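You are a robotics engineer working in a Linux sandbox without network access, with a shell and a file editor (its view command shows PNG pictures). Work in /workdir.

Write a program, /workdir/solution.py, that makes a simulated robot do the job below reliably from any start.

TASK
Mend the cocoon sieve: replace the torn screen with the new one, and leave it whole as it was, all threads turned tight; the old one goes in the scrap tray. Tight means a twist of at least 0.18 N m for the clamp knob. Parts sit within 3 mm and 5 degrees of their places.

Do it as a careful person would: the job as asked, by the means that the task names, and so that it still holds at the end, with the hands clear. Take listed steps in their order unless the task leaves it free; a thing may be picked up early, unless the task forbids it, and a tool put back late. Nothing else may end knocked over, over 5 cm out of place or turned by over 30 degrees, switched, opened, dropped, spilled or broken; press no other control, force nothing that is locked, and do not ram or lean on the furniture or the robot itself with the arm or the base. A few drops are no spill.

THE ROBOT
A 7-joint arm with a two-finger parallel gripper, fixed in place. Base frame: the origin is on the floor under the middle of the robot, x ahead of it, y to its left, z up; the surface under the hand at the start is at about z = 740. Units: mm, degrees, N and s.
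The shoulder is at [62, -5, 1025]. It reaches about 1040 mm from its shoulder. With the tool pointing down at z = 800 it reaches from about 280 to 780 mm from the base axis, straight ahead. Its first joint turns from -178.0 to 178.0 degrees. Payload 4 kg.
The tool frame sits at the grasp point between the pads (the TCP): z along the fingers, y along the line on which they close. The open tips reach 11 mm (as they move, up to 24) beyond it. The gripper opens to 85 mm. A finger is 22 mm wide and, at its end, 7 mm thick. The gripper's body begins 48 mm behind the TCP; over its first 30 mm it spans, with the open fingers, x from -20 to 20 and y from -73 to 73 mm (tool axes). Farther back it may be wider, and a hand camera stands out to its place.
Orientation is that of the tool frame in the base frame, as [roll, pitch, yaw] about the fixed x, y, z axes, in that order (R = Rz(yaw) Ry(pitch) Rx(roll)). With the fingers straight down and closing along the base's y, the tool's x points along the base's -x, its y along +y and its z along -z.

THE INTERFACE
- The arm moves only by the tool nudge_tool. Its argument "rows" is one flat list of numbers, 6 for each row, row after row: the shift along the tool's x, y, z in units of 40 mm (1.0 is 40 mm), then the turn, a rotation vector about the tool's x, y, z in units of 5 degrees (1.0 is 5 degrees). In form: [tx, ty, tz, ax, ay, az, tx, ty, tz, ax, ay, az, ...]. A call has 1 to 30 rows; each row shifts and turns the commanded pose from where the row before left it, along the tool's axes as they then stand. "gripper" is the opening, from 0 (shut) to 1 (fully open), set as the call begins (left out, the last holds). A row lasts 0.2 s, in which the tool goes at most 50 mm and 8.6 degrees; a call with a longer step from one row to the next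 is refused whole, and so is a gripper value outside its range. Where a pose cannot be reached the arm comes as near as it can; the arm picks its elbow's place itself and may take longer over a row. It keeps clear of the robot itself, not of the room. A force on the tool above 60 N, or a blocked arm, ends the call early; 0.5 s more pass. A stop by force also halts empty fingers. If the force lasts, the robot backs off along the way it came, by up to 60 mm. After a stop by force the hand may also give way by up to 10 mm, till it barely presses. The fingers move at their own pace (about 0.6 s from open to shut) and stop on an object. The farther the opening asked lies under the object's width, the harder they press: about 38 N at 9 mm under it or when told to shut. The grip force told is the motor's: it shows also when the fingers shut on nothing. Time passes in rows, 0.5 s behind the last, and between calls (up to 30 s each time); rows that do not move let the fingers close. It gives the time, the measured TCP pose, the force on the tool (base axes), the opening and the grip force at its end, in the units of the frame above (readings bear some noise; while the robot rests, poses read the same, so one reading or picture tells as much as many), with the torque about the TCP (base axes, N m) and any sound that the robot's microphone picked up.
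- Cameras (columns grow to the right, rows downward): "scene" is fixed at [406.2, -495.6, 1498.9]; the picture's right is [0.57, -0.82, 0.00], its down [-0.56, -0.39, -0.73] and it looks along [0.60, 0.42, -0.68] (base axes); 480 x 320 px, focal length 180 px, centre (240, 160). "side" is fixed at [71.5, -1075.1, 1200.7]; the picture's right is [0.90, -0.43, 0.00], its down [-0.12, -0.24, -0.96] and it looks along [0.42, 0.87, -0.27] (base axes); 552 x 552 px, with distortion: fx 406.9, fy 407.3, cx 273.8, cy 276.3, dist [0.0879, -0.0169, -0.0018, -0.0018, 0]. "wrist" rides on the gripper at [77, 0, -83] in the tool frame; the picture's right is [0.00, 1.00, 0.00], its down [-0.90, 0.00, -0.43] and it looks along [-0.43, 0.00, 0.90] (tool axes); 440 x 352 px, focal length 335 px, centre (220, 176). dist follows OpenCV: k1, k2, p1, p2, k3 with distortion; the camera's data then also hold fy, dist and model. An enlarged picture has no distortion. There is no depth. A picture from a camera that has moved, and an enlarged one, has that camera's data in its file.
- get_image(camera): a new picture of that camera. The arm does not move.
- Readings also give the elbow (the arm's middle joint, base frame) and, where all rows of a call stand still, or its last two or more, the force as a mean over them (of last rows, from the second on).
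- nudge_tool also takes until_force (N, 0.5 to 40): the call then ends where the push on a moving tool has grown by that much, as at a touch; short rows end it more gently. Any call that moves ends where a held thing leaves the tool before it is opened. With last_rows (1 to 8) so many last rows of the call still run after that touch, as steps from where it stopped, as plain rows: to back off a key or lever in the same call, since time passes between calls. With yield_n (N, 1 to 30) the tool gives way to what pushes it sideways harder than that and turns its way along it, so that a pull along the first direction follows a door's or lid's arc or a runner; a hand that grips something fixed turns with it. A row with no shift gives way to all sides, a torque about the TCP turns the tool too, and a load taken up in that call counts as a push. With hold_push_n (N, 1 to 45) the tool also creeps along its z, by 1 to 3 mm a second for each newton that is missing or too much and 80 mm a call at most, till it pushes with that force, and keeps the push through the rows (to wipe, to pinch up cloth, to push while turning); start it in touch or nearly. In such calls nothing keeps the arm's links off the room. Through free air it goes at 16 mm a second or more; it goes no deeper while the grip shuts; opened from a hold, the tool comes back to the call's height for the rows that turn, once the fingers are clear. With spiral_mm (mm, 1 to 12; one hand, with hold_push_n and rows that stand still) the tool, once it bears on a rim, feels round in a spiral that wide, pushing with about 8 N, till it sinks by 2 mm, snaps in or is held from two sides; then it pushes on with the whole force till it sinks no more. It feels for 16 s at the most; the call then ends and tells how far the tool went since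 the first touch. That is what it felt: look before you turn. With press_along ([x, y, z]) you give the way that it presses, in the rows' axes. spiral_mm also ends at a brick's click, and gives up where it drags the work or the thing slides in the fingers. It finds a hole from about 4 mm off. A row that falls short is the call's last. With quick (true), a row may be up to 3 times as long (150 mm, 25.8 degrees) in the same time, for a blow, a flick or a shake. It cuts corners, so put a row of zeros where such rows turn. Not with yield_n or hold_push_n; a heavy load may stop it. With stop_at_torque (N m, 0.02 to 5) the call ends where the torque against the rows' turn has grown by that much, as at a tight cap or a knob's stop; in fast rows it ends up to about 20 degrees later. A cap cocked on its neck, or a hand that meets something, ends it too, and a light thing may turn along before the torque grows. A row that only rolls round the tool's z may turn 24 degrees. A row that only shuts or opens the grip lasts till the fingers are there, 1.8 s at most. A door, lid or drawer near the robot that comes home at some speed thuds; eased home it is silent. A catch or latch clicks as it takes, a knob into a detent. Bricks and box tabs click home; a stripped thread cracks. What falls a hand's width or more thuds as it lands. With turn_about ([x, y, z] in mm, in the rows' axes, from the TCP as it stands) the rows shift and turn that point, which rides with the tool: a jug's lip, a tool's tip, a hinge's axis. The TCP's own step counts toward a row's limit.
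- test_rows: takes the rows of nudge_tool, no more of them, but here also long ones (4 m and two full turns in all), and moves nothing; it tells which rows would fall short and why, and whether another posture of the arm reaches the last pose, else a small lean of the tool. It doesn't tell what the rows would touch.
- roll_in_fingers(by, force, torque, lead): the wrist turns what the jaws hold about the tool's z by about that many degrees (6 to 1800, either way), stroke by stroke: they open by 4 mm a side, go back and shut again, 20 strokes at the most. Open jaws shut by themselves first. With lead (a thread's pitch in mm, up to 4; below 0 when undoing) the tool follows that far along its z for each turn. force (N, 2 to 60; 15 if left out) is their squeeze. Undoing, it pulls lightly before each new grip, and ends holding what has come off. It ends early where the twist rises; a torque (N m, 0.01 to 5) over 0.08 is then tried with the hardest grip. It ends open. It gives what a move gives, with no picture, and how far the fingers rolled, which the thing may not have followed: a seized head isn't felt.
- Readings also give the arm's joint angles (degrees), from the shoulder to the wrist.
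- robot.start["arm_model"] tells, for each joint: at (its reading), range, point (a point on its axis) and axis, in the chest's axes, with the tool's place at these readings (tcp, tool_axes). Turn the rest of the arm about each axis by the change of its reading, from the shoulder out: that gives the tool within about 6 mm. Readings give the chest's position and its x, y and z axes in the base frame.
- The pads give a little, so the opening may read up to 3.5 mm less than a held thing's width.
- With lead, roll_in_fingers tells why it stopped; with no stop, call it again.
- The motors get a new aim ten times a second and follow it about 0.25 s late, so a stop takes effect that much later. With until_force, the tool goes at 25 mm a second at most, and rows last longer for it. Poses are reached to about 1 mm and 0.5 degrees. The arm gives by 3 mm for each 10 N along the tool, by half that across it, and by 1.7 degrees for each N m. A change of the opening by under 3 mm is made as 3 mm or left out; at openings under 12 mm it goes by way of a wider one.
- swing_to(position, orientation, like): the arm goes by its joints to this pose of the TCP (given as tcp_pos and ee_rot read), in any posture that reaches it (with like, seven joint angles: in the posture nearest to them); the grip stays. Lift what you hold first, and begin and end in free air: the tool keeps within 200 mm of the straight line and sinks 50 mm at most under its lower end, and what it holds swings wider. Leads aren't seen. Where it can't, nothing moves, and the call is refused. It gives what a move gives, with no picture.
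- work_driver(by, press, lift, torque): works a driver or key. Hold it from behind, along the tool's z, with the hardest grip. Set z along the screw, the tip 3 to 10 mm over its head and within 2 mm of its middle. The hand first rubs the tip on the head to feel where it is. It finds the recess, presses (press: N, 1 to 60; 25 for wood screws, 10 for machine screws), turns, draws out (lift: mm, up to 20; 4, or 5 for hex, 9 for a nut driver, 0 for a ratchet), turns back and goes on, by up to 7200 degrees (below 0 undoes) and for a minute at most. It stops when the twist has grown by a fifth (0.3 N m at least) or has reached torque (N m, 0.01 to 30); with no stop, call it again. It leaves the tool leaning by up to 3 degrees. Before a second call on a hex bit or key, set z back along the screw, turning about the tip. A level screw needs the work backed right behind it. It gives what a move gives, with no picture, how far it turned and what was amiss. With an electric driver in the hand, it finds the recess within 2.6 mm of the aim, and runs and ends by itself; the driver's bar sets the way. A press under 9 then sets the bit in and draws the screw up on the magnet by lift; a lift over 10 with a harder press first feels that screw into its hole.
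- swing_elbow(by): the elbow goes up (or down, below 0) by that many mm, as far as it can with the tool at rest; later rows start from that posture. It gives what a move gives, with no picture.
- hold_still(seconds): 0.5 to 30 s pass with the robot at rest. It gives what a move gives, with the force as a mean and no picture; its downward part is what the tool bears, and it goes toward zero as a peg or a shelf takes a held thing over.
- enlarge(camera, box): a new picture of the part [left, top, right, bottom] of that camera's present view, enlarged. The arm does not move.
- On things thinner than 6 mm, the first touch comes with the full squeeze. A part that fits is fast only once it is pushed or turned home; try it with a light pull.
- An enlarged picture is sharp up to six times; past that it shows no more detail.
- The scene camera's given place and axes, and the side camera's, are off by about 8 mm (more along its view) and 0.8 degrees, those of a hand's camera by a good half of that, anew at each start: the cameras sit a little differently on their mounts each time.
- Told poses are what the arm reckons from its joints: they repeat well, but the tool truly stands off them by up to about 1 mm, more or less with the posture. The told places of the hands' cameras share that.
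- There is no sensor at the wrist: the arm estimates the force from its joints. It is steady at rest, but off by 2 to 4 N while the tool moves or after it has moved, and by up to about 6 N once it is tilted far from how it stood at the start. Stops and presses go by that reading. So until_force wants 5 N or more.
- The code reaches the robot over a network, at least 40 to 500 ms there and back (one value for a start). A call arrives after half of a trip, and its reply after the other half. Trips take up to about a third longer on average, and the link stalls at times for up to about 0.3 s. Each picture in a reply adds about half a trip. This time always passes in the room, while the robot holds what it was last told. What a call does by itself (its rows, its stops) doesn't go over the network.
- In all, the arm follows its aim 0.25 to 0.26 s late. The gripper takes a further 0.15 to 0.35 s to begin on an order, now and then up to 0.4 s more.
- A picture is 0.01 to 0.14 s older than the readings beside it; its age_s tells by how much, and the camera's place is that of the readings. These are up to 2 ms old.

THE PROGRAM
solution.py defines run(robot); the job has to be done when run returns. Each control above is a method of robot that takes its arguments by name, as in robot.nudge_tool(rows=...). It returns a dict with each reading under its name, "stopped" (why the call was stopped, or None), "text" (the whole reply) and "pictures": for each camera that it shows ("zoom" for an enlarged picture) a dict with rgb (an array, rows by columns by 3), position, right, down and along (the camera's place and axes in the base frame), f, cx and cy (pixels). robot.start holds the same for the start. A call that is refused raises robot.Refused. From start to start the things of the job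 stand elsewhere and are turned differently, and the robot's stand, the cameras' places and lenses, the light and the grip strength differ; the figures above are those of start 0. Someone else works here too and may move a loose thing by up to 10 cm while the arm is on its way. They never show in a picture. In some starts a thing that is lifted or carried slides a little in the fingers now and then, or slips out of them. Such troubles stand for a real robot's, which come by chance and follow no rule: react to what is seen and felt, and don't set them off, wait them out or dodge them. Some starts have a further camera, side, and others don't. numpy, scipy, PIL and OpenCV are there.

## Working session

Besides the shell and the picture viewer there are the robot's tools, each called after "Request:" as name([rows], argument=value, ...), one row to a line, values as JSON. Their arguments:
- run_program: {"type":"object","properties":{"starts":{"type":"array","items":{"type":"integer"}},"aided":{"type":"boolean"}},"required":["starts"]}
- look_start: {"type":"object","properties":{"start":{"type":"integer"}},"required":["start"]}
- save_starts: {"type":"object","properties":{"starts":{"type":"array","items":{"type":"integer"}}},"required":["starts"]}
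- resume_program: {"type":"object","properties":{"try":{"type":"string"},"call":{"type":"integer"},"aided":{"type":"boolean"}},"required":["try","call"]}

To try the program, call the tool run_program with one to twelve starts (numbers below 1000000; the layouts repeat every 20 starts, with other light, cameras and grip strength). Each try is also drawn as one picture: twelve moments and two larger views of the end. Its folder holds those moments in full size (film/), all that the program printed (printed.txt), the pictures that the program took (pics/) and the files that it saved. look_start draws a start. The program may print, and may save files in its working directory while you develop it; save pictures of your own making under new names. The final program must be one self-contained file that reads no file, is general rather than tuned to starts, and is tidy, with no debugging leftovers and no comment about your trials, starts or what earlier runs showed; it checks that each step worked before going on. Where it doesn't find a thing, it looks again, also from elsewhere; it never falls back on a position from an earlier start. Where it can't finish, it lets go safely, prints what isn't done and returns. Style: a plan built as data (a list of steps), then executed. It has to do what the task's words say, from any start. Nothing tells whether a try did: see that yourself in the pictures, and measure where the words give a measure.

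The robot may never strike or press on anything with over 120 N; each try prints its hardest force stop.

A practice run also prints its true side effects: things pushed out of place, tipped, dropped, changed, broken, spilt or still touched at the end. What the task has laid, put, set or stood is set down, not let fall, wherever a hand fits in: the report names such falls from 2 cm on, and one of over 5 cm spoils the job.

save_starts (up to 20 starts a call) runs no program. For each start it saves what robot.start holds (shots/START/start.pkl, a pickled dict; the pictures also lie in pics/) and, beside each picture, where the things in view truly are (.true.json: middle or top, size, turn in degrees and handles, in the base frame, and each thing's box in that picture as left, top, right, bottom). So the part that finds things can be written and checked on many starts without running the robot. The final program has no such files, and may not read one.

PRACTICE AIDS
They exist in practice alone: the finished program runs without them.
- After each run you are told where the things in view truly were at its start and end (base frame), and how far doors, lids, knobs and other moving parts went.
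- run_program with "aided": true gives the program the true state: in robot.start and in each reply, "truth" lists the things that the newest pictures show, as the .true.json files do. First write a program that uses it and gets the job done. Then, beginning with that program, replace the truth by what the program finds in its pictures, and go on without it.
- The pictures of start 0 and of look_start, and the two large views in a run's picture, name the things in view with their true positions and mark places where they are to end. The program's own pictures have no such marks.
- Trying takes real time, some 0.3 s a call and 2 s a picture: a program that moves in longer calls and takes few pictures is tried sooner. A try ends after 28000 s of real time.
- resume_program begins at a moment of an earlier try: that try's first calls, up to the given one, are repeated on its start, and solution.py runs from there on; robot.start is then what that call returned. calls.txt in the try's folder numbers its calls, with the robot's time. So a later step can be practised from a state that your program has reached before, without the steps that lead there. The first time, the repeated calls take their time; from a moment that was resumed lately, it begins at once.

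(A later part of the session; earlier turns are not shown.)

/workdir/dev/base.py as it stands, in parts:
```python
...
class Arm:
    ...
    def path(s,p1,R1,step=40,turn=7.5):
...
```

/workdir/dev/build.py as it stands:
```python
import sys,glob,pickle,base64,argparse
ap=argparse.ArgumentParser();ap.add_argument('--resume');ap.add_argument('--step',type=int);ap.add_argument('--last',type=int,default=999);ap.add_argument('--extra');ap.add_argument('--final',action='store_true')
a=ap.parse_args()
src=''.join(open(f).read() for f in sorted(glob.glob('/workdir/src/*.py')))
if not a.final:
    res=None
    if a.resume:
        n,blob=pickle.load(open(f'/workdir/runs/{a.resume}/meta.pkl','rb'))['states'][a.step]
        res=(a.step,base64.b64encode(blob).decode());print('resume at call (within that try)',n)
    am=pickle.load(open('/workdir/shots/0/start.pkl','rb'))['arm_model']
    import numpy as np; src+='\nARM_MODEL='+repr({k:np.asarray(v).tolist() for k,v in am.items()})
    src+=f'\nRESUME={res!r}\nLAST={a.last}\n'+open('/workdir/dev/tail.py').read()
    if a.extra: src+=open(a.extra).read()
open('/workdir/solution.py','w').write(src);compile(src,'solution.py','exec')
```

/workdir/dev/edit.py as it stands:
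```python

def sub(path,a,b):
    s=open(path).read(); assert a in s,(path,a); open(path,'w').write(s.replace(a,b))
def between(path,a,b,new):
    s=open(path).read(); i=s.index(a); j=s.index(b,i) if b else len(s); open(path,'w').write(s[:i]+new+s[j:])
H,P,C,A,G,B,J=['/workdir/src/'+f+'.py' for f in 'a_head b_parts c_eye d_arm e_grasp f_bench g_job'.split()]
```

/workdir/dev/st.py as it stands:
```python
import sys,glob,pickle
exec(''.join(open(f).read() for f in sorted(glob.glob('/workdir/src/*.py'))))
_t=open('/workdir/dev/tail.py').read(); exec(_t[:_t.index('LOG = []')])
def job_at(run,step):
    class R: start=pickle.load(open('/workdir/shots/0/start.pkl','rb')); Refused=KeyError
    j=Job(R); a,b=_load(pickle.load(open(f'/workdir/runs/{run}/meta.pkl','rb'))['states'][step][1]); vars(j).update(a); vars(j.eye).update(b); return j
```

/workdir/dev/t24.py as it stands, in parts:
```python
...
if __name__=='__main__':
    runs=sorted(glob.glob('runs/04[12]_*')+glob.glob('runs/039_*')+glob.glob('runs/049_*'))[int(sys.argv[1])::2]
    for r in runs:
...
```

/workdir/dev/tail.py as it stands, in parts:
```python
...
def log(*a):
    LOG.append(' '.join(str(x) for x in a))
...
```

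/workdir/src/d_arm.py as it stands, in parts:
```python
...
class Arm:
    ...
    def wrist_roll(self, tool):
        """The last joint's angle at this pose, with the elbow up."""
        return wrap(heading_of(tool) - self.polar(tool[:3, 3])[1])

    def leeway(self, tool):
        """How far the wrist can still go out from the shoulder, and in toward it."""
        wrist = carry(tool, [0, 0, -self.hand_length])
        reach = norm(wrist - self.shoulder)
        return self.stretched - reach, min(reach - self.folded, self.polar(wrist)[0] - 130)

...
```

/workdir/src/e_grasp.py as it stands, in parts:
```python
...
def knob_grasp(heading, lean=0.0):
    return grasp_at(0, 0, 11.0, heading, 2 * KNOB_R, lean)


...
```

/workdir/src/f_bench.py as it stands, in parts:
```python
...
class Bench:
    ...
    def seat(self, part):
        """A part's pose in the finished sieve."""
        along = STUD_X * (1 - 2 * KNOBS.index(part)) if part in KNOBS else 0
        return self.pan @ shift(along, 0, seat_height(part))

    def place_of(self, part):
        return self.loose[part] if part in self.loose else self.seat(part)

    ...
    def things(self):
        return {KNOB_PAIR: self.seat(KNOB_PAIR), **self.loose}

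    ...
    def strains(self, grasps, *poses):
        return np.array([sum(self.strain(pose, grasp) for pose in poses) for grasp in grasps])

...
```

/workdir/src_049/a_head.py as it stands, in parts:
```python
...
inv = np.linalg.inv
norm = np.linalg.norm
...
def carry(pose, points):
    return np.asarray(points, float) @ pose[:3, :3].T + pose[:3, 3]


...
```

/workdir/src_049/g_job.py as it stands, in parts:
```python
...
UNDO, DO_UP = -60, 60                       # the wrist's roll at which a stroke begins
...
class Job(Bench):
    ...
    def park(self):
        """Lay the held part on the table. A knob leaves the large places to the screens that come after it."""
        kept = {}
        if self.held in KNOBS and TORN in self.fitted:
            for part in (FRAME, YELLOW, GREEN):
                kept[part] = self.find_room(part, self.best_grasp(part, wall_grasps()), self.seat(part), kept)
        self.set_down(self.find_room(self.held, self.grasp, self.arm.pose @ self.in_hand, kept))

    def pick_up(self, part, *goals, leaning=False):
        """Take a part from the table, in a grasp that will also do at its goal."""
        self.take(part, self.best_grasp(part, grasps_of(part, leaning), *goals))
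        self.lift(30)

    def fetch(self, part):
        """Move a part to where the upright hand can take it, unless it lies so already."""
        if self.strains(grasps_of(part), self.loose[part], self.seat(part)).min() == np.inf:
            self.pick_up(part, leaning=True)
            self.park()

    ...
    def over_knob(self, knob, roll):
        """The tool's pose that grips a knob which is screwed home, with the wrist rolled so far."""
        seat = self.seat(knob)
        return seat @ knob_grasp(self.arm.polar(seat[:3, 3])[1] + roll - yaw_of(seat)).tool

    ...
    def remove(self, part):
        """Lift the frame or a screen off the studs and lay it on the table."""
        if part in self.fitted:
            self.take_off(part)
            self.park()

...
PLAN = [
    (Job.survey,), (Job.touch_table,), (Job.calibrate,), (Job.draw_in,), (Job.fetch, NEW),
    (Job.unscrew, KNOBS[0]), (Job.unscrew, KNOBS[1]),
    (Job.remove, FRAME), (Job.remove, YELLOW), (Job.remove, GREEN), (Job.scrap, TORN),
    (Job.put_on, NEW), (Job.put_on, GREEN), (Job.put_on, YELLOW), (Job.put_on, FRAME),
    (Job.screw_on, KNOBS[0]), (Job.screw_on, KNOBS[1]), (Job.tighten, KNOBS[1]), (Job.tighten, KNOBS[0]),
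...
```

```bash
cd /workdir && python3 - <<'EOF'
import sys; sys.path.insert(0,'dev')
from edit import *
between(B,'''    def strain(self''','''    def strains(''','''    def clearance(self, pose, grasp):
        """How far the hand stays from all things but the one that its grip is over."""
        gaps = [np.inf]
        for thing, place in self.things().items():
            local = carry(inv(place) @ pose, grasp.sweep)
            outside = np.c_[abs(local[:, :2]), local[:, 2]][:, None] - thing.boxes
            if outside[0, :, :2].max(-1).min() > 0:
                gaps.append(outside.max(-1).min())
        return min(gaps)

    def strain(self, pose, grasp, margin=6):
        """How awkward a grasp is with the part at this pose; infinite if it is out of reach or would hit something."""
        tool = pose @ grasp.tool
        spare, roll = min(np.multiply(self.arm.leeway(tool), (1, 2))), abs(self.arm.wrist_roll(tool))
        if spare < 8 + margin or (gap := self.clearance(pose, grasp)) < margin:
            return np.inf
        wrist = max(0, roll - 80) / 2 + 4 * max(0, roll - 150)
        return max(0, 90 - spare) + 3 * max(0, 20 - gap) + wrist + abs(grasp.lean)

''')
EOF
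cat > dev/t26.py <<'EOF'
exec(open('/workdir/dev/st.py').read())
import time
class Dry(Job):
    def say(s,*a): s.out.append(' '.join(str(x) for x in a))
    def take(s,part,grasp):
        p=s.place_of(part); s.arm.pose=p@grasp.tool; s.held,s.grasp,s.in_hand=part,grasp,inv(grasp.tool)
        if part in s.loose: s.say('t'+part.name[:3]+(f'L{grasp.lean}' if grasp.lean else ''),f'{min(99,s.clearance(p,grasp)):.0f}')
    def lift(s,h):
        if s.held in s.fitted: s.fitted.remove(s.held)
        s.loose.pop(s.held,None)
    def set_down(s,pose):
        s.say('p'+s.held.name[:3],f'{min(99,s.clearance(pose,s.grasp)):.0f}/{s.strain(pose,s.grasp):.0f}'); s.loose[s.held]=pose; s.held=None
    def slide_sieve(s,goal): s.pan=goal
    def overlook(s,p): pass
    def unscrew(s,k):
        s.arm.pose=s.over_knob(k,UNDO); s.held,s.grasp=k,knob_grasp(0); s.in_hand=inv(s.grasp.tool); s.lift(0); s.park()
    def put_on(s,p):
        s.fetch(p); s.pick_up(p,s.seat(p)); s.fitted.append(p); s.held=None
    def screw_on(s,p):
        s.fetch(p); s.pick_up(p); s.fitted.append(p); s.held=None
seen={}
for r in sorted(glob.glob('runs/04[129]_*')+glob.glob('runs/039_*')):
    n=int(r.split('start')[1])
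    if r!='runs/042_start216': seen[n%20]=r[5:]
for k in sorted(seen)[int(sys.argv[1])::2]:
    j=job_at(seen[k],3); j.__class__=Dry; j.out=[]; t=time.time()
    try:
        for st,*a in PLAN[3:17]: getattr(j,st.__name__)(*a)
    except Trouble as e: j.say('TROUBLE',e)
    print(k,seen[k],' '.join(j.out),f'{time.time()-t:.0f}s',flush=True)
EOF
(OMP_NUM_THREADS=1 python3 dev/t26.py 0 > /tmp/a0.txt 2>&1 & OMP_NUM_THREADS=1 python3 dev/t26.py 1 > /tmp/a1.txt 2>&1; wait); cat /tmp/a0.txt /tmp/a1.txt | sort -n
```

```text
0 049_start340 pfir 19/3 psec 22/0 pcla 99/0 pyel 37/0 pgre 63/0 ptor 35/0 tnew 71 tgre 63 tyel 37 tcla 99 tfir 19 tsec 22 7s
1 041_start201 pfir 23/0 psec 20/0 pcla 29/0 pyel 58/0 pgre 58/0 ptor 44/1 tnew 17 tgre 58 tyel 58 tcla 29 tfir 23 tsec 20 7s
2 049_start222 tnewL55 45 pnew 22/55 pfir 21/0 psec 20/0 pcla 52/0 pyel 85/0 pgre 80/0 ptor 56/0 tnew 60 tgre 80 tyel 85 tcla 52 tfir 21 tsec 20 9s
3 041_start203 tnewL40 99 pnew 84/40 pfir 23/0 psec 25/0 pcla 52/0 pyel 22/0 pgre 78/0 ptor 23/6 tnew 45 tgre 78 tyel 22 tcla 52 tfir 23 tsec 25 10s
4 041_start204 pfir 26/2 psec 24/0 pcla 62/0 pyel 20/0 pgre 20/1 ptor 6/87 tnew 66 tgre 94 tyel 78 tcla 62 tfir 26 tsec 24 7s
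5 049_start345 tnewL20 99 pnew 37/20 pfir 20/0 psec 23/0 pcla 52/0 pyel 20/0 pgre 80/0 ptor 16/18 tnew 44 tgre 80 tyel 20 tcla 52 tfir 20 tsec 23 9s
6 041_start206 tnewL40 99 pnew 23/40 pfir 22/0 psec 20/0 pcla 99/0 pyel 29/15 pgre 81/0 ptor 70/13 tnew 32 tgre 81 tyel 90 tcla 99 tfir 22 tsec 20 9s
7 041_start207 tnewL40 99 pnew 99/40 pfir 23/0 psec 19/3 pcla 52/0 pyel 22/0 pgre 78/0 ptor 26/0 ttorL20 79 ptor 29/20 tnew 64 tgre 78 tyel 22 tcla 52 tfir 23 tsec 20 12s
8 049_start308 tnewL40 99 pnew 51/40 pfir 25/0 psec 20/3 pcla 52/0 pyel 20/0 pgre 29/0 ptor 17/10 tnew 40 tgre 57 tyel 20 tcla 52 tfir 25 tsec 27 14s
9 049_start369 pfir 21/0 psec 23/0 pcla 97/0 pyel 21/0 pgre 71/0 ptor 45/0 tnew 89 tgre 71 tyel 21 tcla 97 tfir 21 tsec 23 10s
10 041_start210 tnewL20 50 pnew 99/20 pfir 23/0 psec 19/3 pcla 22/0 pyel 21/0 pgre 33/0 ptor 99/0 tnew 36 tgre 62 tyel 21 tcla 22 tfir 23 tsec 25 14s
11 041_start211 tnewL65 93 pnew 25/65 pfir 22/0 psec 23/0 pcla 52/0 pyel 58/0 pgre 86/0 ptor 38/0 tnew 61 tgre 86 tyel 58 tcla 52 tfir 22 tsec 23 17s
12 042_start212 pfir 21/0 psec 22/0 pcla 20/0 pyel 83/0 pgre 48/0 ptor 85/0 tnew 58 tgre 48 tyel 83 tcla 20 tfir 21 tsec 22 8s
13 042_start213 pfir 22/0 psec 24/0 pcla 92/0 pyel 27/0 pgre 63/0 ptor 94/0 tnew 99 tgre 63 tyel 27 tcla 92 tfir 22 tsec 24 9s
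14 049_start314 tnewL20 58 pnew 93/20 pfir 21/1 psec 28/0 pcla 52/0 pyel 25/0 pgre 58/0 ptor 85/3 tnew 39 tgre 58 tyel 25 tcla 52 tfir 21 tsec 28 14s
15 049_start215 tnewL20 34 pnew 36/20 pfir 23/0 psec 24/0 pcla 78/0 pyel 43/0 pgre 58/0 ptor 40/0 tnew 11 tgre 58 tyel 43 tcla 78 tfir 23 tsec 51 12s
16 049_start216 tnewL20 36 pnew 78/20 pfir 23/0 psec 23/0 pcla 23/0 pyel 58/0 pgre 28/0 ptor 50/0 tnew 11 tgre 28 tyel 58 tcla 23 tfir 39 tsec 23 13s
17 042_start217 tnewL20 59 pnew 27/20 pfir 19/22 psec 23/0 pcla 52/0 pyel 58/0 pgre 29/0 ptor 33/9 tnew 36 tgre 29 tyel 58 tcla 52 tfir 19 tsec 23 12s
18 042_start218 tnewL20 99 pnew 42/20 pfir 28/0 psec 21/0 pcla 29/1 pyel 36/0 pgre 22/0 ptor 65/13 tnew 47 tgre 27 tyel 36 tcla 34 tfir 28 tsec 21 11s
19 049_start399 tnewL40 99 pnew 80/40 pfir 19/2 psec 23/0 pcla 20/0 pyel 93/0 pgre 75/15 ptor 47/0 tnew 28 tgre 77 tyel 93 tcla 20 tfir 21 tsec 23 13s
```

```bash
cd /workdir && python3 dev/build.py
```

```text
(no output)
```

Request:
run_program(starts=[220,221,223,224,306,227,228,230,231,233,235,236], aided=true)

```text
start 220: the program ran to its end; ended at 1588 s after 398 calls; force stops 0; side effects: none; picture: runs/050_start220/film.png
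truly, at the start (base frame, mm): sieve pan middle [373.0, 46.0, 809.0], turned -151.0 degrees; new screen middle [642.0, -361.0, 751.0], turned -86.0 degrees; green screen middle [373.0, 46.0, 817.0], turned -151.0 degrees; yellow screen middle [373.0, 46.0, 839.0], turned -151.0 degrees; clamp frame middle [373.0, 46.0, 858.0], turned -151.0 degrees; clamp knob middle [454.0, 92.0, 873.0], turned -151.0 degrees; clamp knob middle [292.0, 1.0, 873.0], turned -151.0 degrees; torn screen middle [373.0, 46.0, 795.0], turned -151.0 degrees; scrap tray top [626.0, 6.0, 744.0], turned -99.0 degrees; scrap tray middle [626.0, 6.0, 757.0], turned -99.0 degrees
truly, at the end (base frame, mm): sieve pan middle [373.0, 46.0, 809.0], turned -151.0 degrees; new screen middle [373.0, 46.0, 795.0], turned -151.0 degrees; green screen middle [374.0, 46.0, 817.0], turned -151.0 degrees; yellow screen middle [374.0, 46.0, 839.0], turned -151.0 degrees; clamp frame middle [372.0, 45.0, 858.0], turned -151.0 degrees; clamp knob middle [454.0, 91.0, 873.0], turned 97.0 degrees; clamp knob middle [292.0, 1.0, 873.0], turned 76.0 degrees; torn screen middle [626.0, 6.0, 755.0], turned -99.0 degrees; scrap tray top [626.0, 6.0, 744.0], turned -99.0 degrees; scrap tray middle [626.0, 6.0, 757.0], turned -99.0 degrees
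DONE

start 221: the program ran to its end; ended at 1716 s after 463 calls; force stops 0; side effects: none; picture: runs/050_start221/film.png
truly, at the start (base frame, mm): sieve pan middle [663.0, -157.0, 809.0], turned 173.0 degrees; new screen middle [738.0, -347.0, 751.0], turned -85.0 degrees; green screen middle [663.0, -157.0, 817.0], turned 173.0 degrees; yellow screen middle [663.0, -157.0, 839.0], turned 173.0 degrees; clamp frame middle [663.0, -157.0, 858.0], turned 173.0 degrees; clamp knob middle [755.0, -169.0, 873.0], turned 173.0 degrees; clamp knob middle [570.0, -145.0, 873.0], turned 173.0 degrees; torn screen middle [663.0, -157.0, 795.0], turned 173.0 degrees; scrap tray top [715.0, 128.0, 744.0], turned -85.0 degrees
truly, at the end (base frame, mm): sieve pan middle [662.0, -156.0, 809.0], turned 171.0 degrees; new screen middle [661.0, -156.0, 795.0], turned 172.0 degrees; green screen middle [663.0, -156.0, 817.0], turned 171.0 degrees; yellow screen middle [663.0, -156.0, 839.0], turned 171.0 degrees; clamp frame middle [661.0, -155.0, 858.0], turned 171.0 degrees; clamp knob middle [754.0, -170.0, 873.0], turned -87.0 degrees; clamp knob middle [570.0, -142.0, 873.0], turned -121.0 degrees; torn screen middle [716.0, 127.0, 755.0], turned -85.0 degrees; scrap tray top [715.0, 128.0, 744.0], turned -85.0 degrees; scrap tray middle [715.0, 128.0, 757.0], turned -85.0 degrees
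Trouble: the first clamp knob has slid in the fingers.
DONE

start 223: the program ran to its end; ended at 1573 s after 438 calls; force stops 0; side effects: none; picture: runs/050_start223/film.png
truly, at the start (base frame, mm): sieve pan middle [464.0, -22.0, 809.0], turned -177.0 degrees; new screen middle [698.0, -537.0, 751.0], turned -90.0 degrees; green screen middle [464.0, -22.0, 817.0], turned -177.0 degrees; yellow screen middle [464.0, -22.0, 839.0], turned -177.0 degrees; clamp frame middle [464.0, -22.0, 858.0], turned -177.0 degrees; clamp knob middle [557.0, -17.0, 873.0], turned -177.0 degrees; clamp knob middle [371.0, -27.0, 873.0], turned -177.0 degrees; torn screen middle [464.0, -22.0, 795.0], turned -177.0 degrees; scrap tray top [710.0, -4.0, 744.0], turned -86.0 degrees
truly, at the end (base frame, mm): sieve pan middle [463.0, -22.0, 809.0], turned -178.0 degrees; new screen middle [463.0, -22.0, 795.0], turned -178.0 degrees; green screen middle [463.0, -22.0, 817.0], turned -178.0 degrees; yellow screen middle [464.0, -22.0, 839.0], turned -178.0 degrees; clamp frame middle [462.0, -21.0, 858.0], turned -178.0 degrees; clamp knob middle [556.0, -18.0, 873.0], turned 123.0 degrees; clamp knob middle [370.0, -26.0, 873.0], turned 73.0 degrees; torn screen middle [711.0, -5.0, 755.0], turned -86.0 degrees; scrap tray top [710.0, -4.0, 744.0], turned -86.0 degrees
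DONE

start 224: the program ran to its end; ended at 1936 s after 492 calls; force stops 0; side effects: none; picture: runs/050_start224/film.png
truly, at the start (base frame, mm): sieve pan middle [552.0, 131.0, 809.0], turned 170.0 degrees; new screen middle [739.0, -338.0, 751.0], turned -103.0 degrees; green screen middle [552.0, 131.0, 817.0], turned 170.0 degrees; yellow screen middle [552.0, 131.0, 839.0], turned 170.0 degrees; clamp frame middle [552.0, 131.0, 858.0], turned 170.0 degrees; clamp knob middle [644.0, 116.0, 873.0], turned 170.0 degrees; clamp knob middle [461.0, 147.0, 873.0], turned 170.0 degrees; torn screen middle [552.0, 131.0, 795.0], turned 170.0 degrees; scrap tray top [782.0, 130.0, 744.0], turned -90.0 degrees
truly, at the end (base frame, mm): sieve pan middle [552.0, 131.0, 809.0], turned 170.0 degrees; new screen middle [552.0, 131.0, 795.0], turned 170.0 degrees; green screen middle [552.0, 131.0, 817.0], turned 170.0 degrees; yellow screen middle [552.0, 132.0, 839.0], turned 170.0 degrees; clamp frame middle [552.0, 131.0, 858.0], turned 170.0 degrees; clamp knob middle [644.0, 116.0, 873.0], turned -20.0 degrees; clamp knob middle [461.0, 147.0, 873.0], turned 132.0 degrees; torn screen middle [782.0, 129.0, 755.0], turned -90.0 degrees; scrap tray top [782.0, 130.0, 744.0], turned -90.0 degrees; scrap tray middle [782.0, 130.0, 757.0], turned -90.0 degrees
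Trouble: the green screen does not lift.
Trouble: the torn screen does not lift.
Trouble: the new screen has slid in the fingers.
Trouble: the yellow screen has slid in the fingers.
DONE

start 306: the program ran to its end; ended at 1565 s after 377 calls; force stops 0; side effects: none; picture: runs/050_start306/film.png
truly, at the start (base frame, mm): sieve pan middle [494.0, -147.0, 809.0], turned -147.0 degrees; new screen middle [768.0, -473.0, 751.0], turned -91.0 degrees; green screen middle [494.0, -147.0, 817.0], turned -147.0 degrees; yellow screen middle [494.0, -147.0, 839.0], turned -147.0 degrees; clamp frame middle [494.0, -147.0, 858.0], turned -147.0 degrees; clamp knob middle [572.0, -97.0, 873.0], turned -147.0 degrees; clamp knob middle [415.0, -198.0, 873.0], turned -147.0 degrees; torn screen middle [494.0, -147.0, 795.0], turned -147.0 degrees; scrap tray top [755.0, 32.0, 744.0], turned -105.0 degrees
truly, at the end (base frame, mm): sieve pan middle [494.0, -147.0, 809.0], turned -147.0 degrees; new screen middle [494.0, -147.0, 795.0], turned -147.0 degrees; green screen middle [494.0, -146.0, 817.0], turned -147.0 degrees; yellow screen middle [495.0, -146.0, 839.0], turned -147.0 degrees; clamp frame middle [493.0, -147.0, 858.0], turned -147.0 degrees; clamp knob middle [572.0, -96.0, 873.0], turned 78.0 degrees; clamp knob middle [416.0, -197.0, 873.0], turned -85.0 degrees; torn screen middle [756.0, 32.0, 755.0], turned -105.0 degrees; scrap tray top [755.0, 32.0, 744.0], turned -105.0 degrees
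DONE

start 227: the program ran to its end; ended at 1558 s after 385 calls; force stops 0; side effects: none; picture: runs/050_start227/film.png
truly, at the start (base frame, mm): sieve pan middle [563.0, 51.0, 809.0], turned -171.0 degrees; new screen middle [814.0, -463.0, 751.0], turned -97.0 degrees; green screen middle [563.0, 51.0, 817.0], turned -171.0 degrees; yellow screen middle [563.0, 51.0, 839.0], turned -171.0 degrees; clamp frame middle [563.0, 51.0, 858.0], turned -171.0 degrees; clamp knob middle [655.0, 66.0, 873.0], turned -171.0 degrees; clamp knob middle [471.0, 36.0, 873.0], turned -171.0 degrees; torn screen middle [563.0, 51.0, 795.0], turned -171.0 degrees; scrap tray top [800.0, 102.0, 744.0], turned -86.0 degrees
truly, at the end (base frame, mm): sieve pan middle [563.0, 52.0, 809.0], turned -172.0 degrees; new screen middle [564.0, 52.0, 795.0], turned -172.0 degrees; green screen middle [564.0, 52.0, 817.0], turned -171.0 degrees; yellow screen middle [564.0, 52.0, 839.0], turned -171.0 degrees; clamp frame middle [563.0, 52.0, 858.0], turned -171.0 degrees; clamp knob middle [655.0, 65.0, 873.0], turned -95.0 degrees; clamp knob middle [471.0, 38.0, 873.0], turned -101.0 degrees; torn screen middle [800.0, 103.0, 755.0], turned -86.0 degrees; scrap tray top [800.0, 102.0, 744.0], turned -86.0 degrees; scrap tray middle [800.0, 102.0, 757.0], turned -86.0 degrees
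DONE

start 228: the program ran to its end; ended at 1496 s after 379 calls; force stops 0; side effects: none; picture: runs/050_start228/film.png
truly, at the start (base frame, mm): sieve pan middle [495.0, -49.0, 809.0], turned 167.0 degrees; new screen middle [741.0, -483.0, 751.0], turned -90.0 degrees; green screen middle [495.0, -49.0, 817.0], turned 167.0 degrees; yellow screen middle [495.0, -49.0, 839.0], turned 167.0 degrees; clamp frame middle [495.0, -49.0, 858.0], turned 167.0 degrees; clamp knob middle [586.0, -70.0, 873.0], turned 167.0 degrees; clamp knob middle [404.0, -28.0, 873.0], turned 167.0 degrees; torn screen middle [495.0, -49.0, 795.0], turned 167.0 degrees; scrap tray top [745.0, -84.0, 744.0], turned -102.0 degrees; scrap tray middle [745.0, -84.0, 757.0], turned -102.0 degrees
truly, at the end (base frame, mm): sieve pan middle [495.0, -49.0, 809.0], turned 167.0 degrees; new screen middle [495.0, -50.0, 795.0], turned 167.0 degrees; green screen middle [495.0, -50.0, 817.0], turned 167.0 degrees; yellow screen middle [495.0, -49.0, 839.0], turned 167.0 degrees; clamp frame middle [495.0, -50.0, 858.0], turned 167.0 degrees; clamp knob middle [585.0, -71.0, 873.0], turned -162.0 degrees; clamp knob middle [404.0, -28.0, 873.0], turned -110.0 degrees; torn screen middle [745.0, -83.0, 755.0], turned -102.0 degrees; scrap tray top [745.0, -84.0, 744.0], turned -102.0 degrees; scrap tray middle [745.0, -84.0, 757.0], turned -102.0 degrees
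DONE

start 230: the program ran to its end; ended at 1512 s after 388 calls; force stops 0; side effects: none; picture: runs/050_start230/film.png
truly, at the start (base frame, mm): sieve pan middle [544.0, -287.0, 809.0], turned 135.0 degrees; new screen middle [625.0, -535.0, 751.0], turned -85.0 degrees; green screen middle [544.0, -287.0, 817.0], turned 135.0 degrees; yellow screen middle [544.0, -287.0, 839.0], turned 135.0 degrees; clamp frame middle [544.0, -287.0, 858.0], turned 135.0 degrees; clamp knob middle [609.0, -353.0, 873.0], turned 135.0 degrees; clamp knob middle [478.0, -221.0, 873.0], turned 135.0 degrees; torn screen middle [544.0, -287.0, 795.0], turned 135.0 degrees; scrap tray top [618.0, 53.0, 744.0], turned -100.0 degrees
truly, at the end (base frame, mm): sieve pan middle [543.0, -287.0, 809.0], turned 135.0 degrees; new screen middle [543.0, -287.0, 795.0], turned 135.0 degrees; green screen middle [544.0, -287.0, 817.0], turned 135.0 degrees; yellow screen middle [544.0, -287.0, 839.0], turned 135.0 degrees; clamp frame middle [543.0, -287.0, 858.0], turned 135.0 degrees; clamp knob middle [609.0, -353.0, 873.0], turned -134.0 degrees; clamp knob middle [478.0, -221.0, 873.0], turned -149.0 degrees; torn screen middle [618.0, 52.0, 755.0], turned -100.0 degrees; scrap tray top [618.0, 53.0, 744.0], turned -100.0 degrees; scrap tray middle [618.0, 53.0, 757.0], turned -100.0 degrees; aerator leaflet middle [889.0, -65.0, 873.0], turned -90.0 degrees
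DONE

start 231: the program ran to its end; ended at 1731 s after 452 calls; force stops 0; side effects: none; picture: runs/050_start231/film.png
truly, at the start (base frame, mm): sieve pan middle [690.0, -298.0, 809.0], turned 177.0 degrees; new screen middle [846.0, -588.0, 751.0], turned -98.0 degrees; green screen middle [690.0, -298.0, 817.0], turned 177.0 degrees; yellow screen middle [690.0, -298.0, 839.0], turned 177.0 degrees; clamp frame middle [690.0, -298.0, 858.0], turned 177.0 degrees; clamp knob middle [783.0, -303.0, 873.0], turned 177.0 degrees; clamp knob middle [597.0, -292.0, 873.0], turned 177.0 degrees; torn screen middle [690.0, -298.0, 795.0], turned 177.0 degrees; scrap tray top [740.0, -1.0, 744.0], turned -111.0 degrees
truly, at the end (base frame, mm): sieve pan middle [690.0, -298.0, 809.0], turned 176.0 degrees; new screen middle [691.0, -298.0, 795.0], turned 176.0 degrees; green screen middle [690.0, -298.0, 817.0], turned 176.0 degrees; yellow screen middle [691.0, -298.0, 839.0], turned 176.0 degrees; clamp frame middle [690.0, -297.0, 858.0], turned 176.0 degrees; clamp knob middle [783.0, -304.0, 873.0], turned -144.0 degrees; clamp knob middle [598.0, -291.0, 873.0], turned -126.0 degrees; torn screen middle [740.0, -2.0, 755.0], turned -111.0 degrees; scrap tray top [740.0, -1.0, 744.0], turned -111.0 degrees; scrap tray middle [740.0, -1.0, 757.0], turned -111.0 degrees
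DONE

start 233: the program ran to its end; ended at 1493 s after 383 calls; force stops 0; side effects: none; picture: runs/050_start233/film.png
truly, at the start (base frame, mm): sieve pan middle [339.0, 55.0, 809.0], turned -139.0 degrees; new screen middle [699.0, -376.0, 751.0], turned -93.0 degrees; green screen middle [339.0, 55.0, 817.0], turned -139.0 degrees; yellow screen middle [339.0, 55.0, 839.0], turned -139.0 degrees; clamp frame middle [339.0, 55.0, 858.0], turned -139.0 degrees; clamp knob middle [410.0, 116.0, 873.0], turned -139.0 degrees; clamp knob middle [269.0, -5.0, 873.0], turned -139.0 degrees; torn screen middle [339.0, 55.0, 795.0], turned -139.0 degrees; scrap tray top [614.0, -7.0, 744.0], turned -82.0 degrees
truly, at the end (base frame, mm): sieve pan middle [339.0, 55.0, 809.0], turned -140.0 degrees; new screen middle [340.0, 55.0, 795.0], turned -140.0 degrees; green screen middle [340.0, 54.0, 817.0], turned -140.0 degrees; yellow screen middle [340.0, 55.0, 839.0], turned -140.0 degrees; clamp frame middle [338.0, 54.0, 858.0], turned -140.0 degrees; clamp knob middle [411.0, 115.0, 873.0], turned 103.0 degrees; clamp knob middle [268.0, -5.0, 873.0], turned 112.0 degrees; torn screen middle [615.0, -7.0, 755.0], turned 98.0 degrees; scrap tray top [614.0, -7.0, 744.0], turned -82.0 degrees
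DONE

start 235: the program ran to its end; ended at 1545 s after 417 calls; force stops 0; side effects: none; picture: runs/050_start235/film.png
truly, at the start (base frame, mm): sieve pan middle [646.0, -199.0, 809.0], turned 173.0 degrees; new screen middle [728.0, -447.0, 751.0], turned -94.0 degrees; green screen middle [646.0, -199.0, 817.0], turned 173.0 degrees; yellow screen middle [646.0, -199.0, 839.0], turned 173.0 degrees; clamp frame middle [646.0, -199.0, 858.0], turned 173.0 degrees; clamp knob middle [738.0, -210.0, 873.0], turned 173.0 degrees; clamp knob middle [553.0, -188.0, 873.0], turned 173.0 degrees; torn screen middle [646.0, -199.0, 795.0], turned 173.0 degrees; scrap tray top [697.0, 100.0, 744.0], turned -91.0 degrees
truly, at the end (base frame, mm): sieve pan middle [646.0, -199.0, 809.0], turned 172.0 degrees; new screen middle [645.0, -199.0, 795.0], turned 172.0 degrees; green screen middle [646.0, -199.0, 817.0], turned 172.0 degrees; yellow screen middle [646.0, -199.0, 839.0], turned 172.0 degrees; clamp frame middle [645.0, -198.0, 858.0], turned 172.0 degrees; clamp knob middle [738.0, -211.0, 873.0], turned -104.0 degrees; clamp knob middle [554.0, -187.0, 873.0], turned -118.0 degrees; torn screen middle [697.0, 102.0, 755.0], turned -91.0 degrees; scrap tray top [697.0, 100.0, 744.0], turned -91.0 degrees; scrap tray middle [697.0, 100.0, 757.0], turned -91.0 degrees; aerator leaflet middle [939.0, 35.0, 873.0], turned -90.0 degrees
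DONE

start 236: the program ran to its end; ended at 1849 s after 486 calls; force stops 0; side effects: none; picture: runs/050_start236/film.png
truly, at the start (base frame, mm): sieve pan middle [664.0, -136.0, 809.0], turned 166.0 degrees; new screen middle [757.0, -390.0, 751.0], turned -83.0 degrees; green screen middle [664.0, -136.0, 817.0], turned 166.0 degrees; yellow screen middle [664.0, -136.0, 839.0], turned 166.0 degrees; clamp frame middle [664.0, -136.0, 858.0], turned 166.0 degrees; clamp knob middle [754.0, -158.0, 873.0], turned 166.0 degrees; clamp knob middle [574.0, -114.0, 873.0], turned 166.0 degrees; torn screen middle [664.0, -136.0, 795.0], turned 166.0 degrees; scrap tray top [712.0, 170.0, 744.0], turned -103.0 degrees
truly, at the end (base frame, mm): sieve pan middle [665.0, -138.0, 809.0], turned 166.0 degrees; new screen middle [664.0, -138.0, 795.0], turned 167.0 degrees; green screen middle [665.0, -138.0, 817.0], turned 167.0 degrees; yellow screen middle [665.0, -138.0, 839.0], turned 167.0 degrees; clamp frame middle [664.0, -137.0, 858.0], turned 166.0 degrees; clamp knob middle [755.0, -160.0, 873.0], turned -120.0 degrees; clamp knob middle [574.0, -116.0, 873.0], turned -128.0 degrees; torn screen middle [712.0, 169.0, 755.0], turned -102.0 degrees
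Trouble: the green screen has slid in the fingers.
DONE
```

```bash
cd /workdir && python3 - <<'EOF'
import glob,re,numpy as np
for f in sorted(glob.glob('runs/049_*/log.txt')+glob.glob('runs/050_*/log.txt')):
    s=open(f).read()
    borne=re.findall(r'borne ([\d.]+)',s)
    F=[(np.linalg.norm([float(x) for x in m[2].split(',')]),m[1]) for m in re.finditer(r'#\d+ t[\d.]+ (\S+) .*? F \[([^\]]*)\]',s)]
    q=[(float(m[2]),m[1]) for m in re.finditer(r'fit ([a-z ]+) \[.* q ([\d.]+)',s)]
    play=[float(x) for x in re.findall(r'play ([\d.]+)',s)]
    snd=set(re.findall(r"'(sound[^']*|[^']*(?:thud|crack|click)[^']*)'",s))
    print(f[5:17],borne,'Fmax %.0f %s'%(max(F)[0],max(F)[1][:22]),'q',[x[0] for x in sorted(q)[:3]],'play',max(play),snd or '')
EOF
grep -l "turn_home\|borne" dev/x*.py; ls dev
```

```text
049_start215 ['0.35', '0.38'] Fmax 15 slide_sieve<put_back q [0.72, 0.72, 0.73] play 3.1 
049_start216 ['0.28', '0.38'] Fmax 13 slide_sieve<put_back q [0.52, 0.68, 0.68] play 3.3 
049_start222 ['0.35', '0.35'] Fmax 7 slip_on<put_on q [0.44, 0.46, 0.76] play 3.4 
049_start300 ['0.37', '0.39'] Fmax 14 slide_sieve<put_back q [0.0, 0.76, 0.76] play 3.5 
049_start308 ['0.38', '0.36'] Fmax 10 set_on_stud<screw_on q [0.78, 0.79, 0.79] play 3.0 
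049_start314 ['0.34', '0.35'] Fmax 9 slip_on<put_on q [0.73, 0.76, 0.8] play 2.9 
049_start325 ['0.40', '0.35'] Fmax 10 slide_sieve<put_back q [0.69, 0.74, 0.75] play 3.1 
049_start340 ['0.34', '0.34'] Fmax 9 slip_on<put_on q [0.65, 0.68, 0.76] play 3.2 
049_start345 ['0.35', '0.33'] Fmax 8 slip_on<put_on q [0.74, 0.75, 0.77] play 3.5 
049_start359 ['0.36', '0.34'] Fmax 9 slip_on<put_on q [0.0, 0.44, 0.73] play 3.2 
049_start369 ['0.33', '0.36'] Fmax 17 slide_sieve<put_back q [0.64, 0.66, 0.66] play 3.5 
049_start399 ['0.35', '0.37'] Fmax 9 slip_on<put_on q [0.69, 0.74, 0.75] play 3.1 
050_start220 ['0.35', '0.36'] Fmax 8 slide_sieve<put_back q [0.76, 0.76, 0.79] play 3.4 
050_start221 ['0.35', '0.37'] Fmax 15 slide_sieve<put_back q [0.14, 0.44, 0.7] play 3.0 
050_start223 ['0.34', '0.37'] Fmax 14 slide_sieve<put_back q [0.77, 0.77, 0.77] play 3.2 
050_start224 ['0.36', '0.35'] Fmax 8 slip_on<put_on q [0.0, 0.31, 0.68] play 2.9 
050_start227 ['0.33', '0.34'] Fmax 6 slip_on<put_on q [0.67, 0.78, 0.78] play 3.2 
050_start228 ['0.40', '0.33'] Fmax 8 slip_on<put_on q [0.68, 0.69, 0.7] play 3.1 
050_start230 ['0.35', '0.33'] Fmax 8 slip_on<put_on q [0.67, 0.68, 0.69] play 3.0 
050_start231 ['0.35', '0.43'] Fmax 13 slide_sieve<put_back q [0.7, 0.71, 0.73] play 3.2 
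050_start233 ['0.34', '0.37'] Fmax 12 slide_sieve<put_back q [0.69, 0.69, 0.76] play 3.7 
050_start235 ['0.35', '0.34'] Fmax 13 slide_sieve<put_back q [0.68, 0.69, 0.71] play 3.1 
050_start236 ['0.33', '0.33'] Fmax 15 slide_sieve<put_back q [0.71, 0.71, 0.71] play 3.0 
050_start306 ['0.34', '0.34'] Fmax 7 slip_on<put_on q [0.72, 0.74, 0.78] play 3.2 
base.py
build.py
cov.py
e_job_old.txt
edit.py
geo1.py
holds.pkl
jam.py
lg.py
met.py
mock.py
offs.py
pics.py
sh.py
show.py
st.py
t1.py
t10.py
t12.py
t13.py
t14.py
t15.py
t16.py
t2.py
t20.py
t21.py
t22.py
t23.py
t24.py
t25.py
t26.py
t3.py
t4.py
t5.py
t6.py
t7.py
t8.py
t9.py
tail.py
tail_survey.py
tr.py
x1.py
x2.py
x3.py
x4.py
x5.py
x6.py
x7.py
x8.py
x9.py
xs.py
```

```bash
cd /workdir && sed -n '/==== step 16/,/==== step 19/p' runs/050_start228/log.txt | grep -E "wind|turn_home|====" | sed -E "s/\{[^}]*\} \[[^]]*\] (\[[^]]*\]) F \[[^]]*\]/\1/; s/J \[[^]]*\]//" | cut -c1-250 | tail -64
```

```text
==== step 16 after call 301 screw_on ['second clamp knob']
#319 t1289.4 wind<screw_on roll_in_fingers [179.7, 0.7, -125.1] M [0.19, 0.0, -0.15] w 41.4   ['fingers rolled: 720.0', 'strokes: 5']
#320 t1290.3 wind<screw_on  [179.9, 0.0, -125.0] M [0.12, -0.05, -0.2] w 41.4   
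#321 t1351.2 wind<screw_on roll_in_fingers [179.9, -0.2, -125.0] M [0.23, -0.17, -0.13] w 41.4   ['fingers rolled: 720.0', 'strokes: 6']
#322 t1352.0 wind<screw_on  [179.9, -0.2, -125.0] M [0.22, -0.18, -0.14] w 41.4   
#323 t1412.3 wind<screw_on roll_in_fingers [179.5, 0.2, -124.8] M [0.17, -0.03, -0.04] w 41.4   ['fingers rolled: 720.0', 'strokes: 6']
#324 t1413.1 wind<screw_on  [179.9, 0.0, -124.8] M [-0.04, -0.12, -0.07] w 41.4   
#325 t1426.5 wind<screw_on roll_in_fingers [179.9, 0.0, -157.3] M [-0.1, 0.17, -0.35] w 41.4  STOP the twist at the wrist rose to the torque asked for ['fingers rolled: 24.0', 'strokes: 2', 'stopped: the twist at the wrist rose to the torque asked fo
==== step 17 after call 331 tighten ['second clamp knob']
#332 t1439.7 travel<gauge<turn_home<tighten  [179.7, 0.2, 165.0] M [0.02, 0.11, -0.42] w 44.8   
#333 pic64 look<gauge<turn_home<tighten  
#334 t1445.1 travel<gauge<turn_home<tighten  [180.0, 0.1, -15.2] M [-0.08, -0.04, -0.05] w 44.8   
#335 pic65 look<gauge<turn_home<tighten  
#336 t1446.4 reach_for<turn_home<tighten  [180.0, 0.1, -15.1] M [-0.06, 0.2, -0.19] w 44.8   
#337 t1448.4 reach_for<turn_home<tighten  [-180.0, 0.1, -14.5] M [-0.12, -0.11, -0.11] w 44.8   
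#338 t1449.2 turn_home<tighten  [179.9, 0.1, -4.8] M [0.24, 0.04, -0.03] w 44.8   
#339 t1450.0 turn_home<tighten  [179.9, 0.2, 5.5] M [0.29, -0.24, -0.21] w 44.8   
#340 t1451.0 turn_home<tighten  [179.9, 0.1, 15.1] M [-0.16, -0.23, -0.12] w 44.8   
#341 t1451.8 turn_home<tighten  [179.9, -0.3, 25.4] M [-0.01, 0.01, -0.16] w 44.8   
#342 t1452.6 turn_home<tighten  [179.9, 0.2, 35.7] M [0.1, 0.1, -0.09] w 44.8   
#343 t1453.5 turn_home<tighten  [179.8, 0.2, 45.5] M [0.08, 0.17, -0.1] w 44.8   
#344 t1455.2 clasp<turn_home<tighten  [179.8, 0.2, 45.4] M [0.13, 0.14, -0.06] w 27.7   
#345 t1456.0 turn_home<tighten  [179.8, 0.2, 44.0] M [-0.19, -0.02, 0.15] w 27.7   
#346 t1456.8 turn_home<tighten  [179.8, 0.3, 41.9] M [-0.3, -0.28, 0.08] w 27.7   
#347 t1457.6 turn_home<tighten  [179.9, 0.3, 40.1] M [-0.08, -0.01, -0.16] w 27.7   
#348 t1458.4 turn_home<tighten  [179.9, -0.2, 38.1] M [-0.27, -0.18, 0.09] w 27.7   
#349 t1459.2 turn_home<tighten  [180.0, -0.2, 35.8] M [-0.13, -0.34, -0.04] w 27.7   
#350 t1460.1 turn_home<tighten  [-180.0, -0.1, 33.9] M [-0.1, -0.25, 0.21] w 27.4   
#351 t1460.9 turn_home<tighten  [179.9, -0.1, 32.0] M [-0.28, 0.05, 0.32] w 27.4   
#352 t1461.7 turn_home<tighten  [179.9, -0.1, 30.1] M [-0.38, 0.05, 0.2] w 27.4   
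#353 t1462.5 turn_home<tighten  [179.9, -0.1, 28.1] M [-0.33, -0.07, 0.29] w 27.4   
#354 t1463.3 turn_home<tighten  [179.8, -0.1, 26.1] M [-0.32, -0.02, 0.38] w 27.4   
#355 t1465.6 let_go<turn_home<tighten  [179.8, -0.1, 25.9] M [-0.27, 0.07, -0.02] w 44.1   
#356 t1466.6 let_go<turn_home<tighten  [179.8, -0.2, 25.4] M [0.09, 0.08, -0.23] w 44.1   
      turn_home borne 0.40
==== step 18 after call 356 tighten ['first clamp knob']
#357 t1471.0 travel<gauge<turn_home<tighten  [-179.8, -0.2, 162.2] M [0.18, 0.01, -0.15] w 44.1   
#358 pic66 look<gauge<turn_home<tighten  TRUTH clamp knob 404.0 -28.0 873.0 -110.0 0
#359 t1476.4 travel<gauge<turn_home<tighten  [-179.9, 0.0, -17.8] M [-0.22, -0.11, -0.06] w 44.1   
#360 pic67 look<gauge<turn_home<tighten  
#361 t1477.7 reach_for<turn_home<tighten  [-180.0, 0.1, -17.6] M [0.13, 0.08, -0.11] w 44.1   
#362 t1479.7 reach_for<turn_home<tighten  [-179.9, 0.1, -17.5] M [0.14, 0.03, -0.14] w 44.1   
#363 t1480.5 turn_home<tighten  [-179.7, -0.2, -7.6] M [0.0, 0.05, -0.28] w 44.1   
#364 t1481.4 turn_home<tighten  [-179.8, -0.2, 2.4] M [0.14, -0.15, -0.28] w 44.1   
#365 t1482.2 turn_home<tighten  [179.8, -0.3, 12.4] M [0.14, 0.06, -0.13] w 44.1   
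#366 t1483.0 turn_home<tighten  [179.8, -0.3, 22.4] M [-0.25, 0.12, -0.29] w 44.1   
#367 t1483.8 turn_home<tighten  [179.8, -0.3, 32.2] M [-0.45, 0.13, -0.15] w 44.1   
#368 t1484.8 turn_home<tighten  [179.8, -0.3, 42.4] M [-0.06, -0.11, -0.4] w 44.1   
#369 t1486.3 clasp<turn_home<tighten  [179.9, -0.3, 42.3] M [0.07, -0.21, -0.44] w 27.4   
#370 t1487.2 turn_home<tighten  [179.9, -0.4, 40.8] M [0.05, -0.12, -0.01] w 27.4   
#371 t1488.0 turn_home<tighten  [179.9, -0.1, 39.0] M [0.0, -0.22, 0.08] w 27.4   
#372 t1488.8 turn_home<tighten  [-180.0, -0.2, 36.9] M [0.03, -0.04, 0.13] w 27.4   
#373 t1489.6 turn_home<tighten  [-180.0, -0.2, 35.1] M [-0.04, -0.16, 0.13] w 27.4   
#374 t1490.4 turn_home<tighten  [180.0, -0.3, 33.0] M [0.1, 0.11, 0.05] w 27.0   
#375 t1491.4 let_go<turn_home<tighten  [180.0, -0.3, 32.4] M [0.05, 0.08, -0.26] w 44.1   
#376 t1492.4 let_go<turn_home<tighten  [180.0, -0.3, 32.5] M [0.2, 0.12, -0.15] w 44.1   
      turn_home borne 0.33
==== step 19 after call 376 put_back []
```

```bash
cd /workdir && for f in dev/x7.py dev/x8.py dev/x9.py dev/xs.py; do echo "--- $f"; head -30 $f | cut -c1-200; done; ls runs | grep -E "start45$"; python3 - <<'EOF'
import glob,re,numpy as np
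rows=[];aft=[]
for f in sorted(glob.glob('runs/04[19]_*/log.txt')+glob.glob('runs/050_*/log.txt')):
    idle=[];tw=[];post=[];pre=[]
    for l in open(f):
        m=re.search(r' M \[([^\]]*)\] w ([\d.]+)',l)
        if m and 'turn_home' in l:
            z=float(m[1].split(',')[2]); tag=l.split()[2]
            if tag.startswith('turn_home'): (idle if float(m[2])>35 else tw).append(z)
            elif tag.startswith('let_go'): post.append(z)
            elif tag.startswith(('reach_for','clasp')): pre.append(z)
        if 'borne' in l:
            i=np.mean(idle); rows.append((len(tw),np.mean(post)-i,np.mean(pre)-i,np.std(idle,ddof=1),np.mean(tw[:3])-i,np.mean(tw[-2:])-i)); aft.append(np.array(tw)-i); idle=[];tw=[];post=[];pre=[]
a=np.array(rows); np.set_printoptions(precision=2,suppress=True,linewidth=200)
print('n, after-letgo, before, idle sd, first3, last2'); print(a.mean(0),a.std(0)); print(np.sort(a[:,0]))
for k in range(1,12): print(k,'from end %.2f'%np.mean([t[-k] for t in aft if len(t)>=k]),'from start %.2f'%np.mean([t[k-1] for t in aft if len(t)>=k]),sum(len(t)>=k for t in aft))
EOF
```

```text
--- dev/x7.py

_fp = Arm.centre
def _fpl(self, aim, *a):
    r = _fp(self, aim, *a); log('X c', change_of(inv(aim) @ r[0])[:2], round(r[1], 1), 'res', change_of(inv(r[0]) @ self.pose)[:2]); return r
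Arm.centre = _fpl
def experiment(job, first):
    a = job.arm; part = YELLOW
    m = MET
    job.held, job.in_hand, job.pan = part, np.array(m['in_hand']), np.array(m['pan'])
    job.grasp = wall_grasps()[0]
    pan = job.pan
    for dx, dy, dr in 2 * [(0, 0, 0), (1.2, 0, 0), (-1.2, 0, 0.3), (0, 2.8, 0), (1.4, 1.3, 0.3), (-1.4, 1.3, -0.3), (0, 1, 0.5), (0, 1, -0.5)]:
        job.pan = pan @ flat(dx, dy, 0, dr); log('X ====', dx, dy, dr)
        try: job.slip_on(part); log('X seated')
        except Trouble as t: log('X trouble', t)
        log('X lift', a.feel(a.raised(a.pose, 935), step=5, force=20))
--- dev/x8.py

def rel(job):
    r = job.robot.get_image(camera='wrist'); p = job.arm.pose[:3, 3]
    k = min((t for t in r['truth'] if t['name'] == 'clamp knob'), key=lambda t: norm(t['centre'] - p))
    s = [t for t in r['truth'] if t['name'] in ('clamp frame',)]
    s = job.sv = s[0] if s else job.sv
    return int(wrap(k['yaw'] - s['yaw'])), k['centre'][:2], k['tilt'], s['yaw'], s['centre'][2]
def sweep(job, tag, n):
    a = job.arm
    for k in range(n):
        m = np.array([a.roll(2) for i in range(4)]) - job.idle; r = a.reading
        log('X', tag, r['tcp_pos'], 'F', r['force'][:2], m, 'w', a.opening, rel(job))
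def _t(self, knob):
    a = self.arm; a.grip(41)
    self.idle = np.mean([a.roll(-10) for _ in range(10)]); a.grip(0); log('X ==', knob.name, rel(self))
    sweep(self, '', 11)
Job.tighten = _t
def experiment(job, first):
    a = job.arm
    for step in PLAN[:4]: job.attempt(*step)
    job.unscrew(KNOBS[1])
    knob = KNOBS[0]; job.grasp = knob_grasp(0)
    job.close_on(job.gauge(knob, -40)[0], job.grasp, knob); job.tighten(knob); job.let_go()
    job.screw_on(KNOBS[1])
--- dev/x9.py

MET={'in_hand': [[0.9999945182954132, -0.0032275225963436, -0.0007392408367150598, -18.591250015676792], [-0.003227508821672915, -0.9999947913833084, 1.9825734423508032e-05, 51.10315038881313], [-0.00
def experiment(job, first):
    a = job.arm; part = GREEN
    job.held, job.in_hand, job.pan = part, np.array(MET['in_hand']), np.array(MET['pan'])
    job.grasp = min(wall_grasps(), key=lambda g: norm(g.tool @ job.in_hand - np.eye(4)))
    job.loose.pop(part, None)
    try: job.slip_on(part); log('X seated'); job.fitted.append(part); job.let_go()
    except Trouble as t:
        log('X trouble', t); job.free_hand(); job.put_on(part)
    job.put_on(YELLOW)
--- dev/xs.py
import sys,re
L=open(f'/workdir/runs/{sys.argv[1]}/log.txt').read().split('\n'); o=''
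for i,l in enumerate(L):
    if l.startswith('X ===='): print(o); o=l[7:].ljust(16)
    elif l.startswith('X'): o+=' |'+l[2:40]
    elif 'check_hold slid' in l: o+=' z'+l.split()[2:][2:4][0].strip('[')+'/'+re.findall(r'-?\d+\.\d*',l)[2]
    elif l.strip().startswith('centre'): o+=' c'+re.sub(r' +',' ',l.split('play')[0][12:])
    elif l.strip().startswith('err') and 'wiggle' in L[i-1]:
        e=[float(x) for x in re.findall(r'-?\d+\.\d*',l)]; o+=' w%.1f/%.1f'%(e[2],(e[3]**2+e[4]**2)**.5)+('S' if 'STOP' in L[i-1] else '')
    elif 'Error' in l: o+=l
print(o)
011_start45
012_start45
013_start45
014_start45
015_start45
n, after-letgo, before, idle sd, first3, last2
[12.12 -0.03  0.03  0.07  0.23  0.41] [6.43 0.07 0.05 0.03 0.09 0.06]
[ 4.  4.  4.  5.  5.  5.  5.  5.  5.  5.  5.  5.  5.  6.  6.  6.  6.  7.  7.  7.  7.  8.  8.  8.  8.  9.  9.  9.  9.  9.  9. 10. 10. 10. 10. 10. 10. 10. 10. 11. 12. 12. 13. 13. 14. 14. 14. 15. 15.
 15. 16. 16. 16. 16. 17. 17. 17. 17. 18. 18. 19. 19. 20. 20. 21. 22. 23. 23. 25. 27. 28. 30.]
1 from end 0.43 from start 0.22 72
2 from end 0.39 from start 0.23 72
3 from end 0.34 from start 0.23 72
4 from end 0.32 from start 0.24 72
5 from end 0.29 from start 0.25 69
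6 from end 0.20 from start 0.27 59
7 from end 0.22 from start 0.25 55
8 from end 0.19 from start 0.26 51
9 from end 0.21 from start 0.28 47
10 from end 0.24 from start 0.27 41
11 from end 0.19 from start 0.24 33
```

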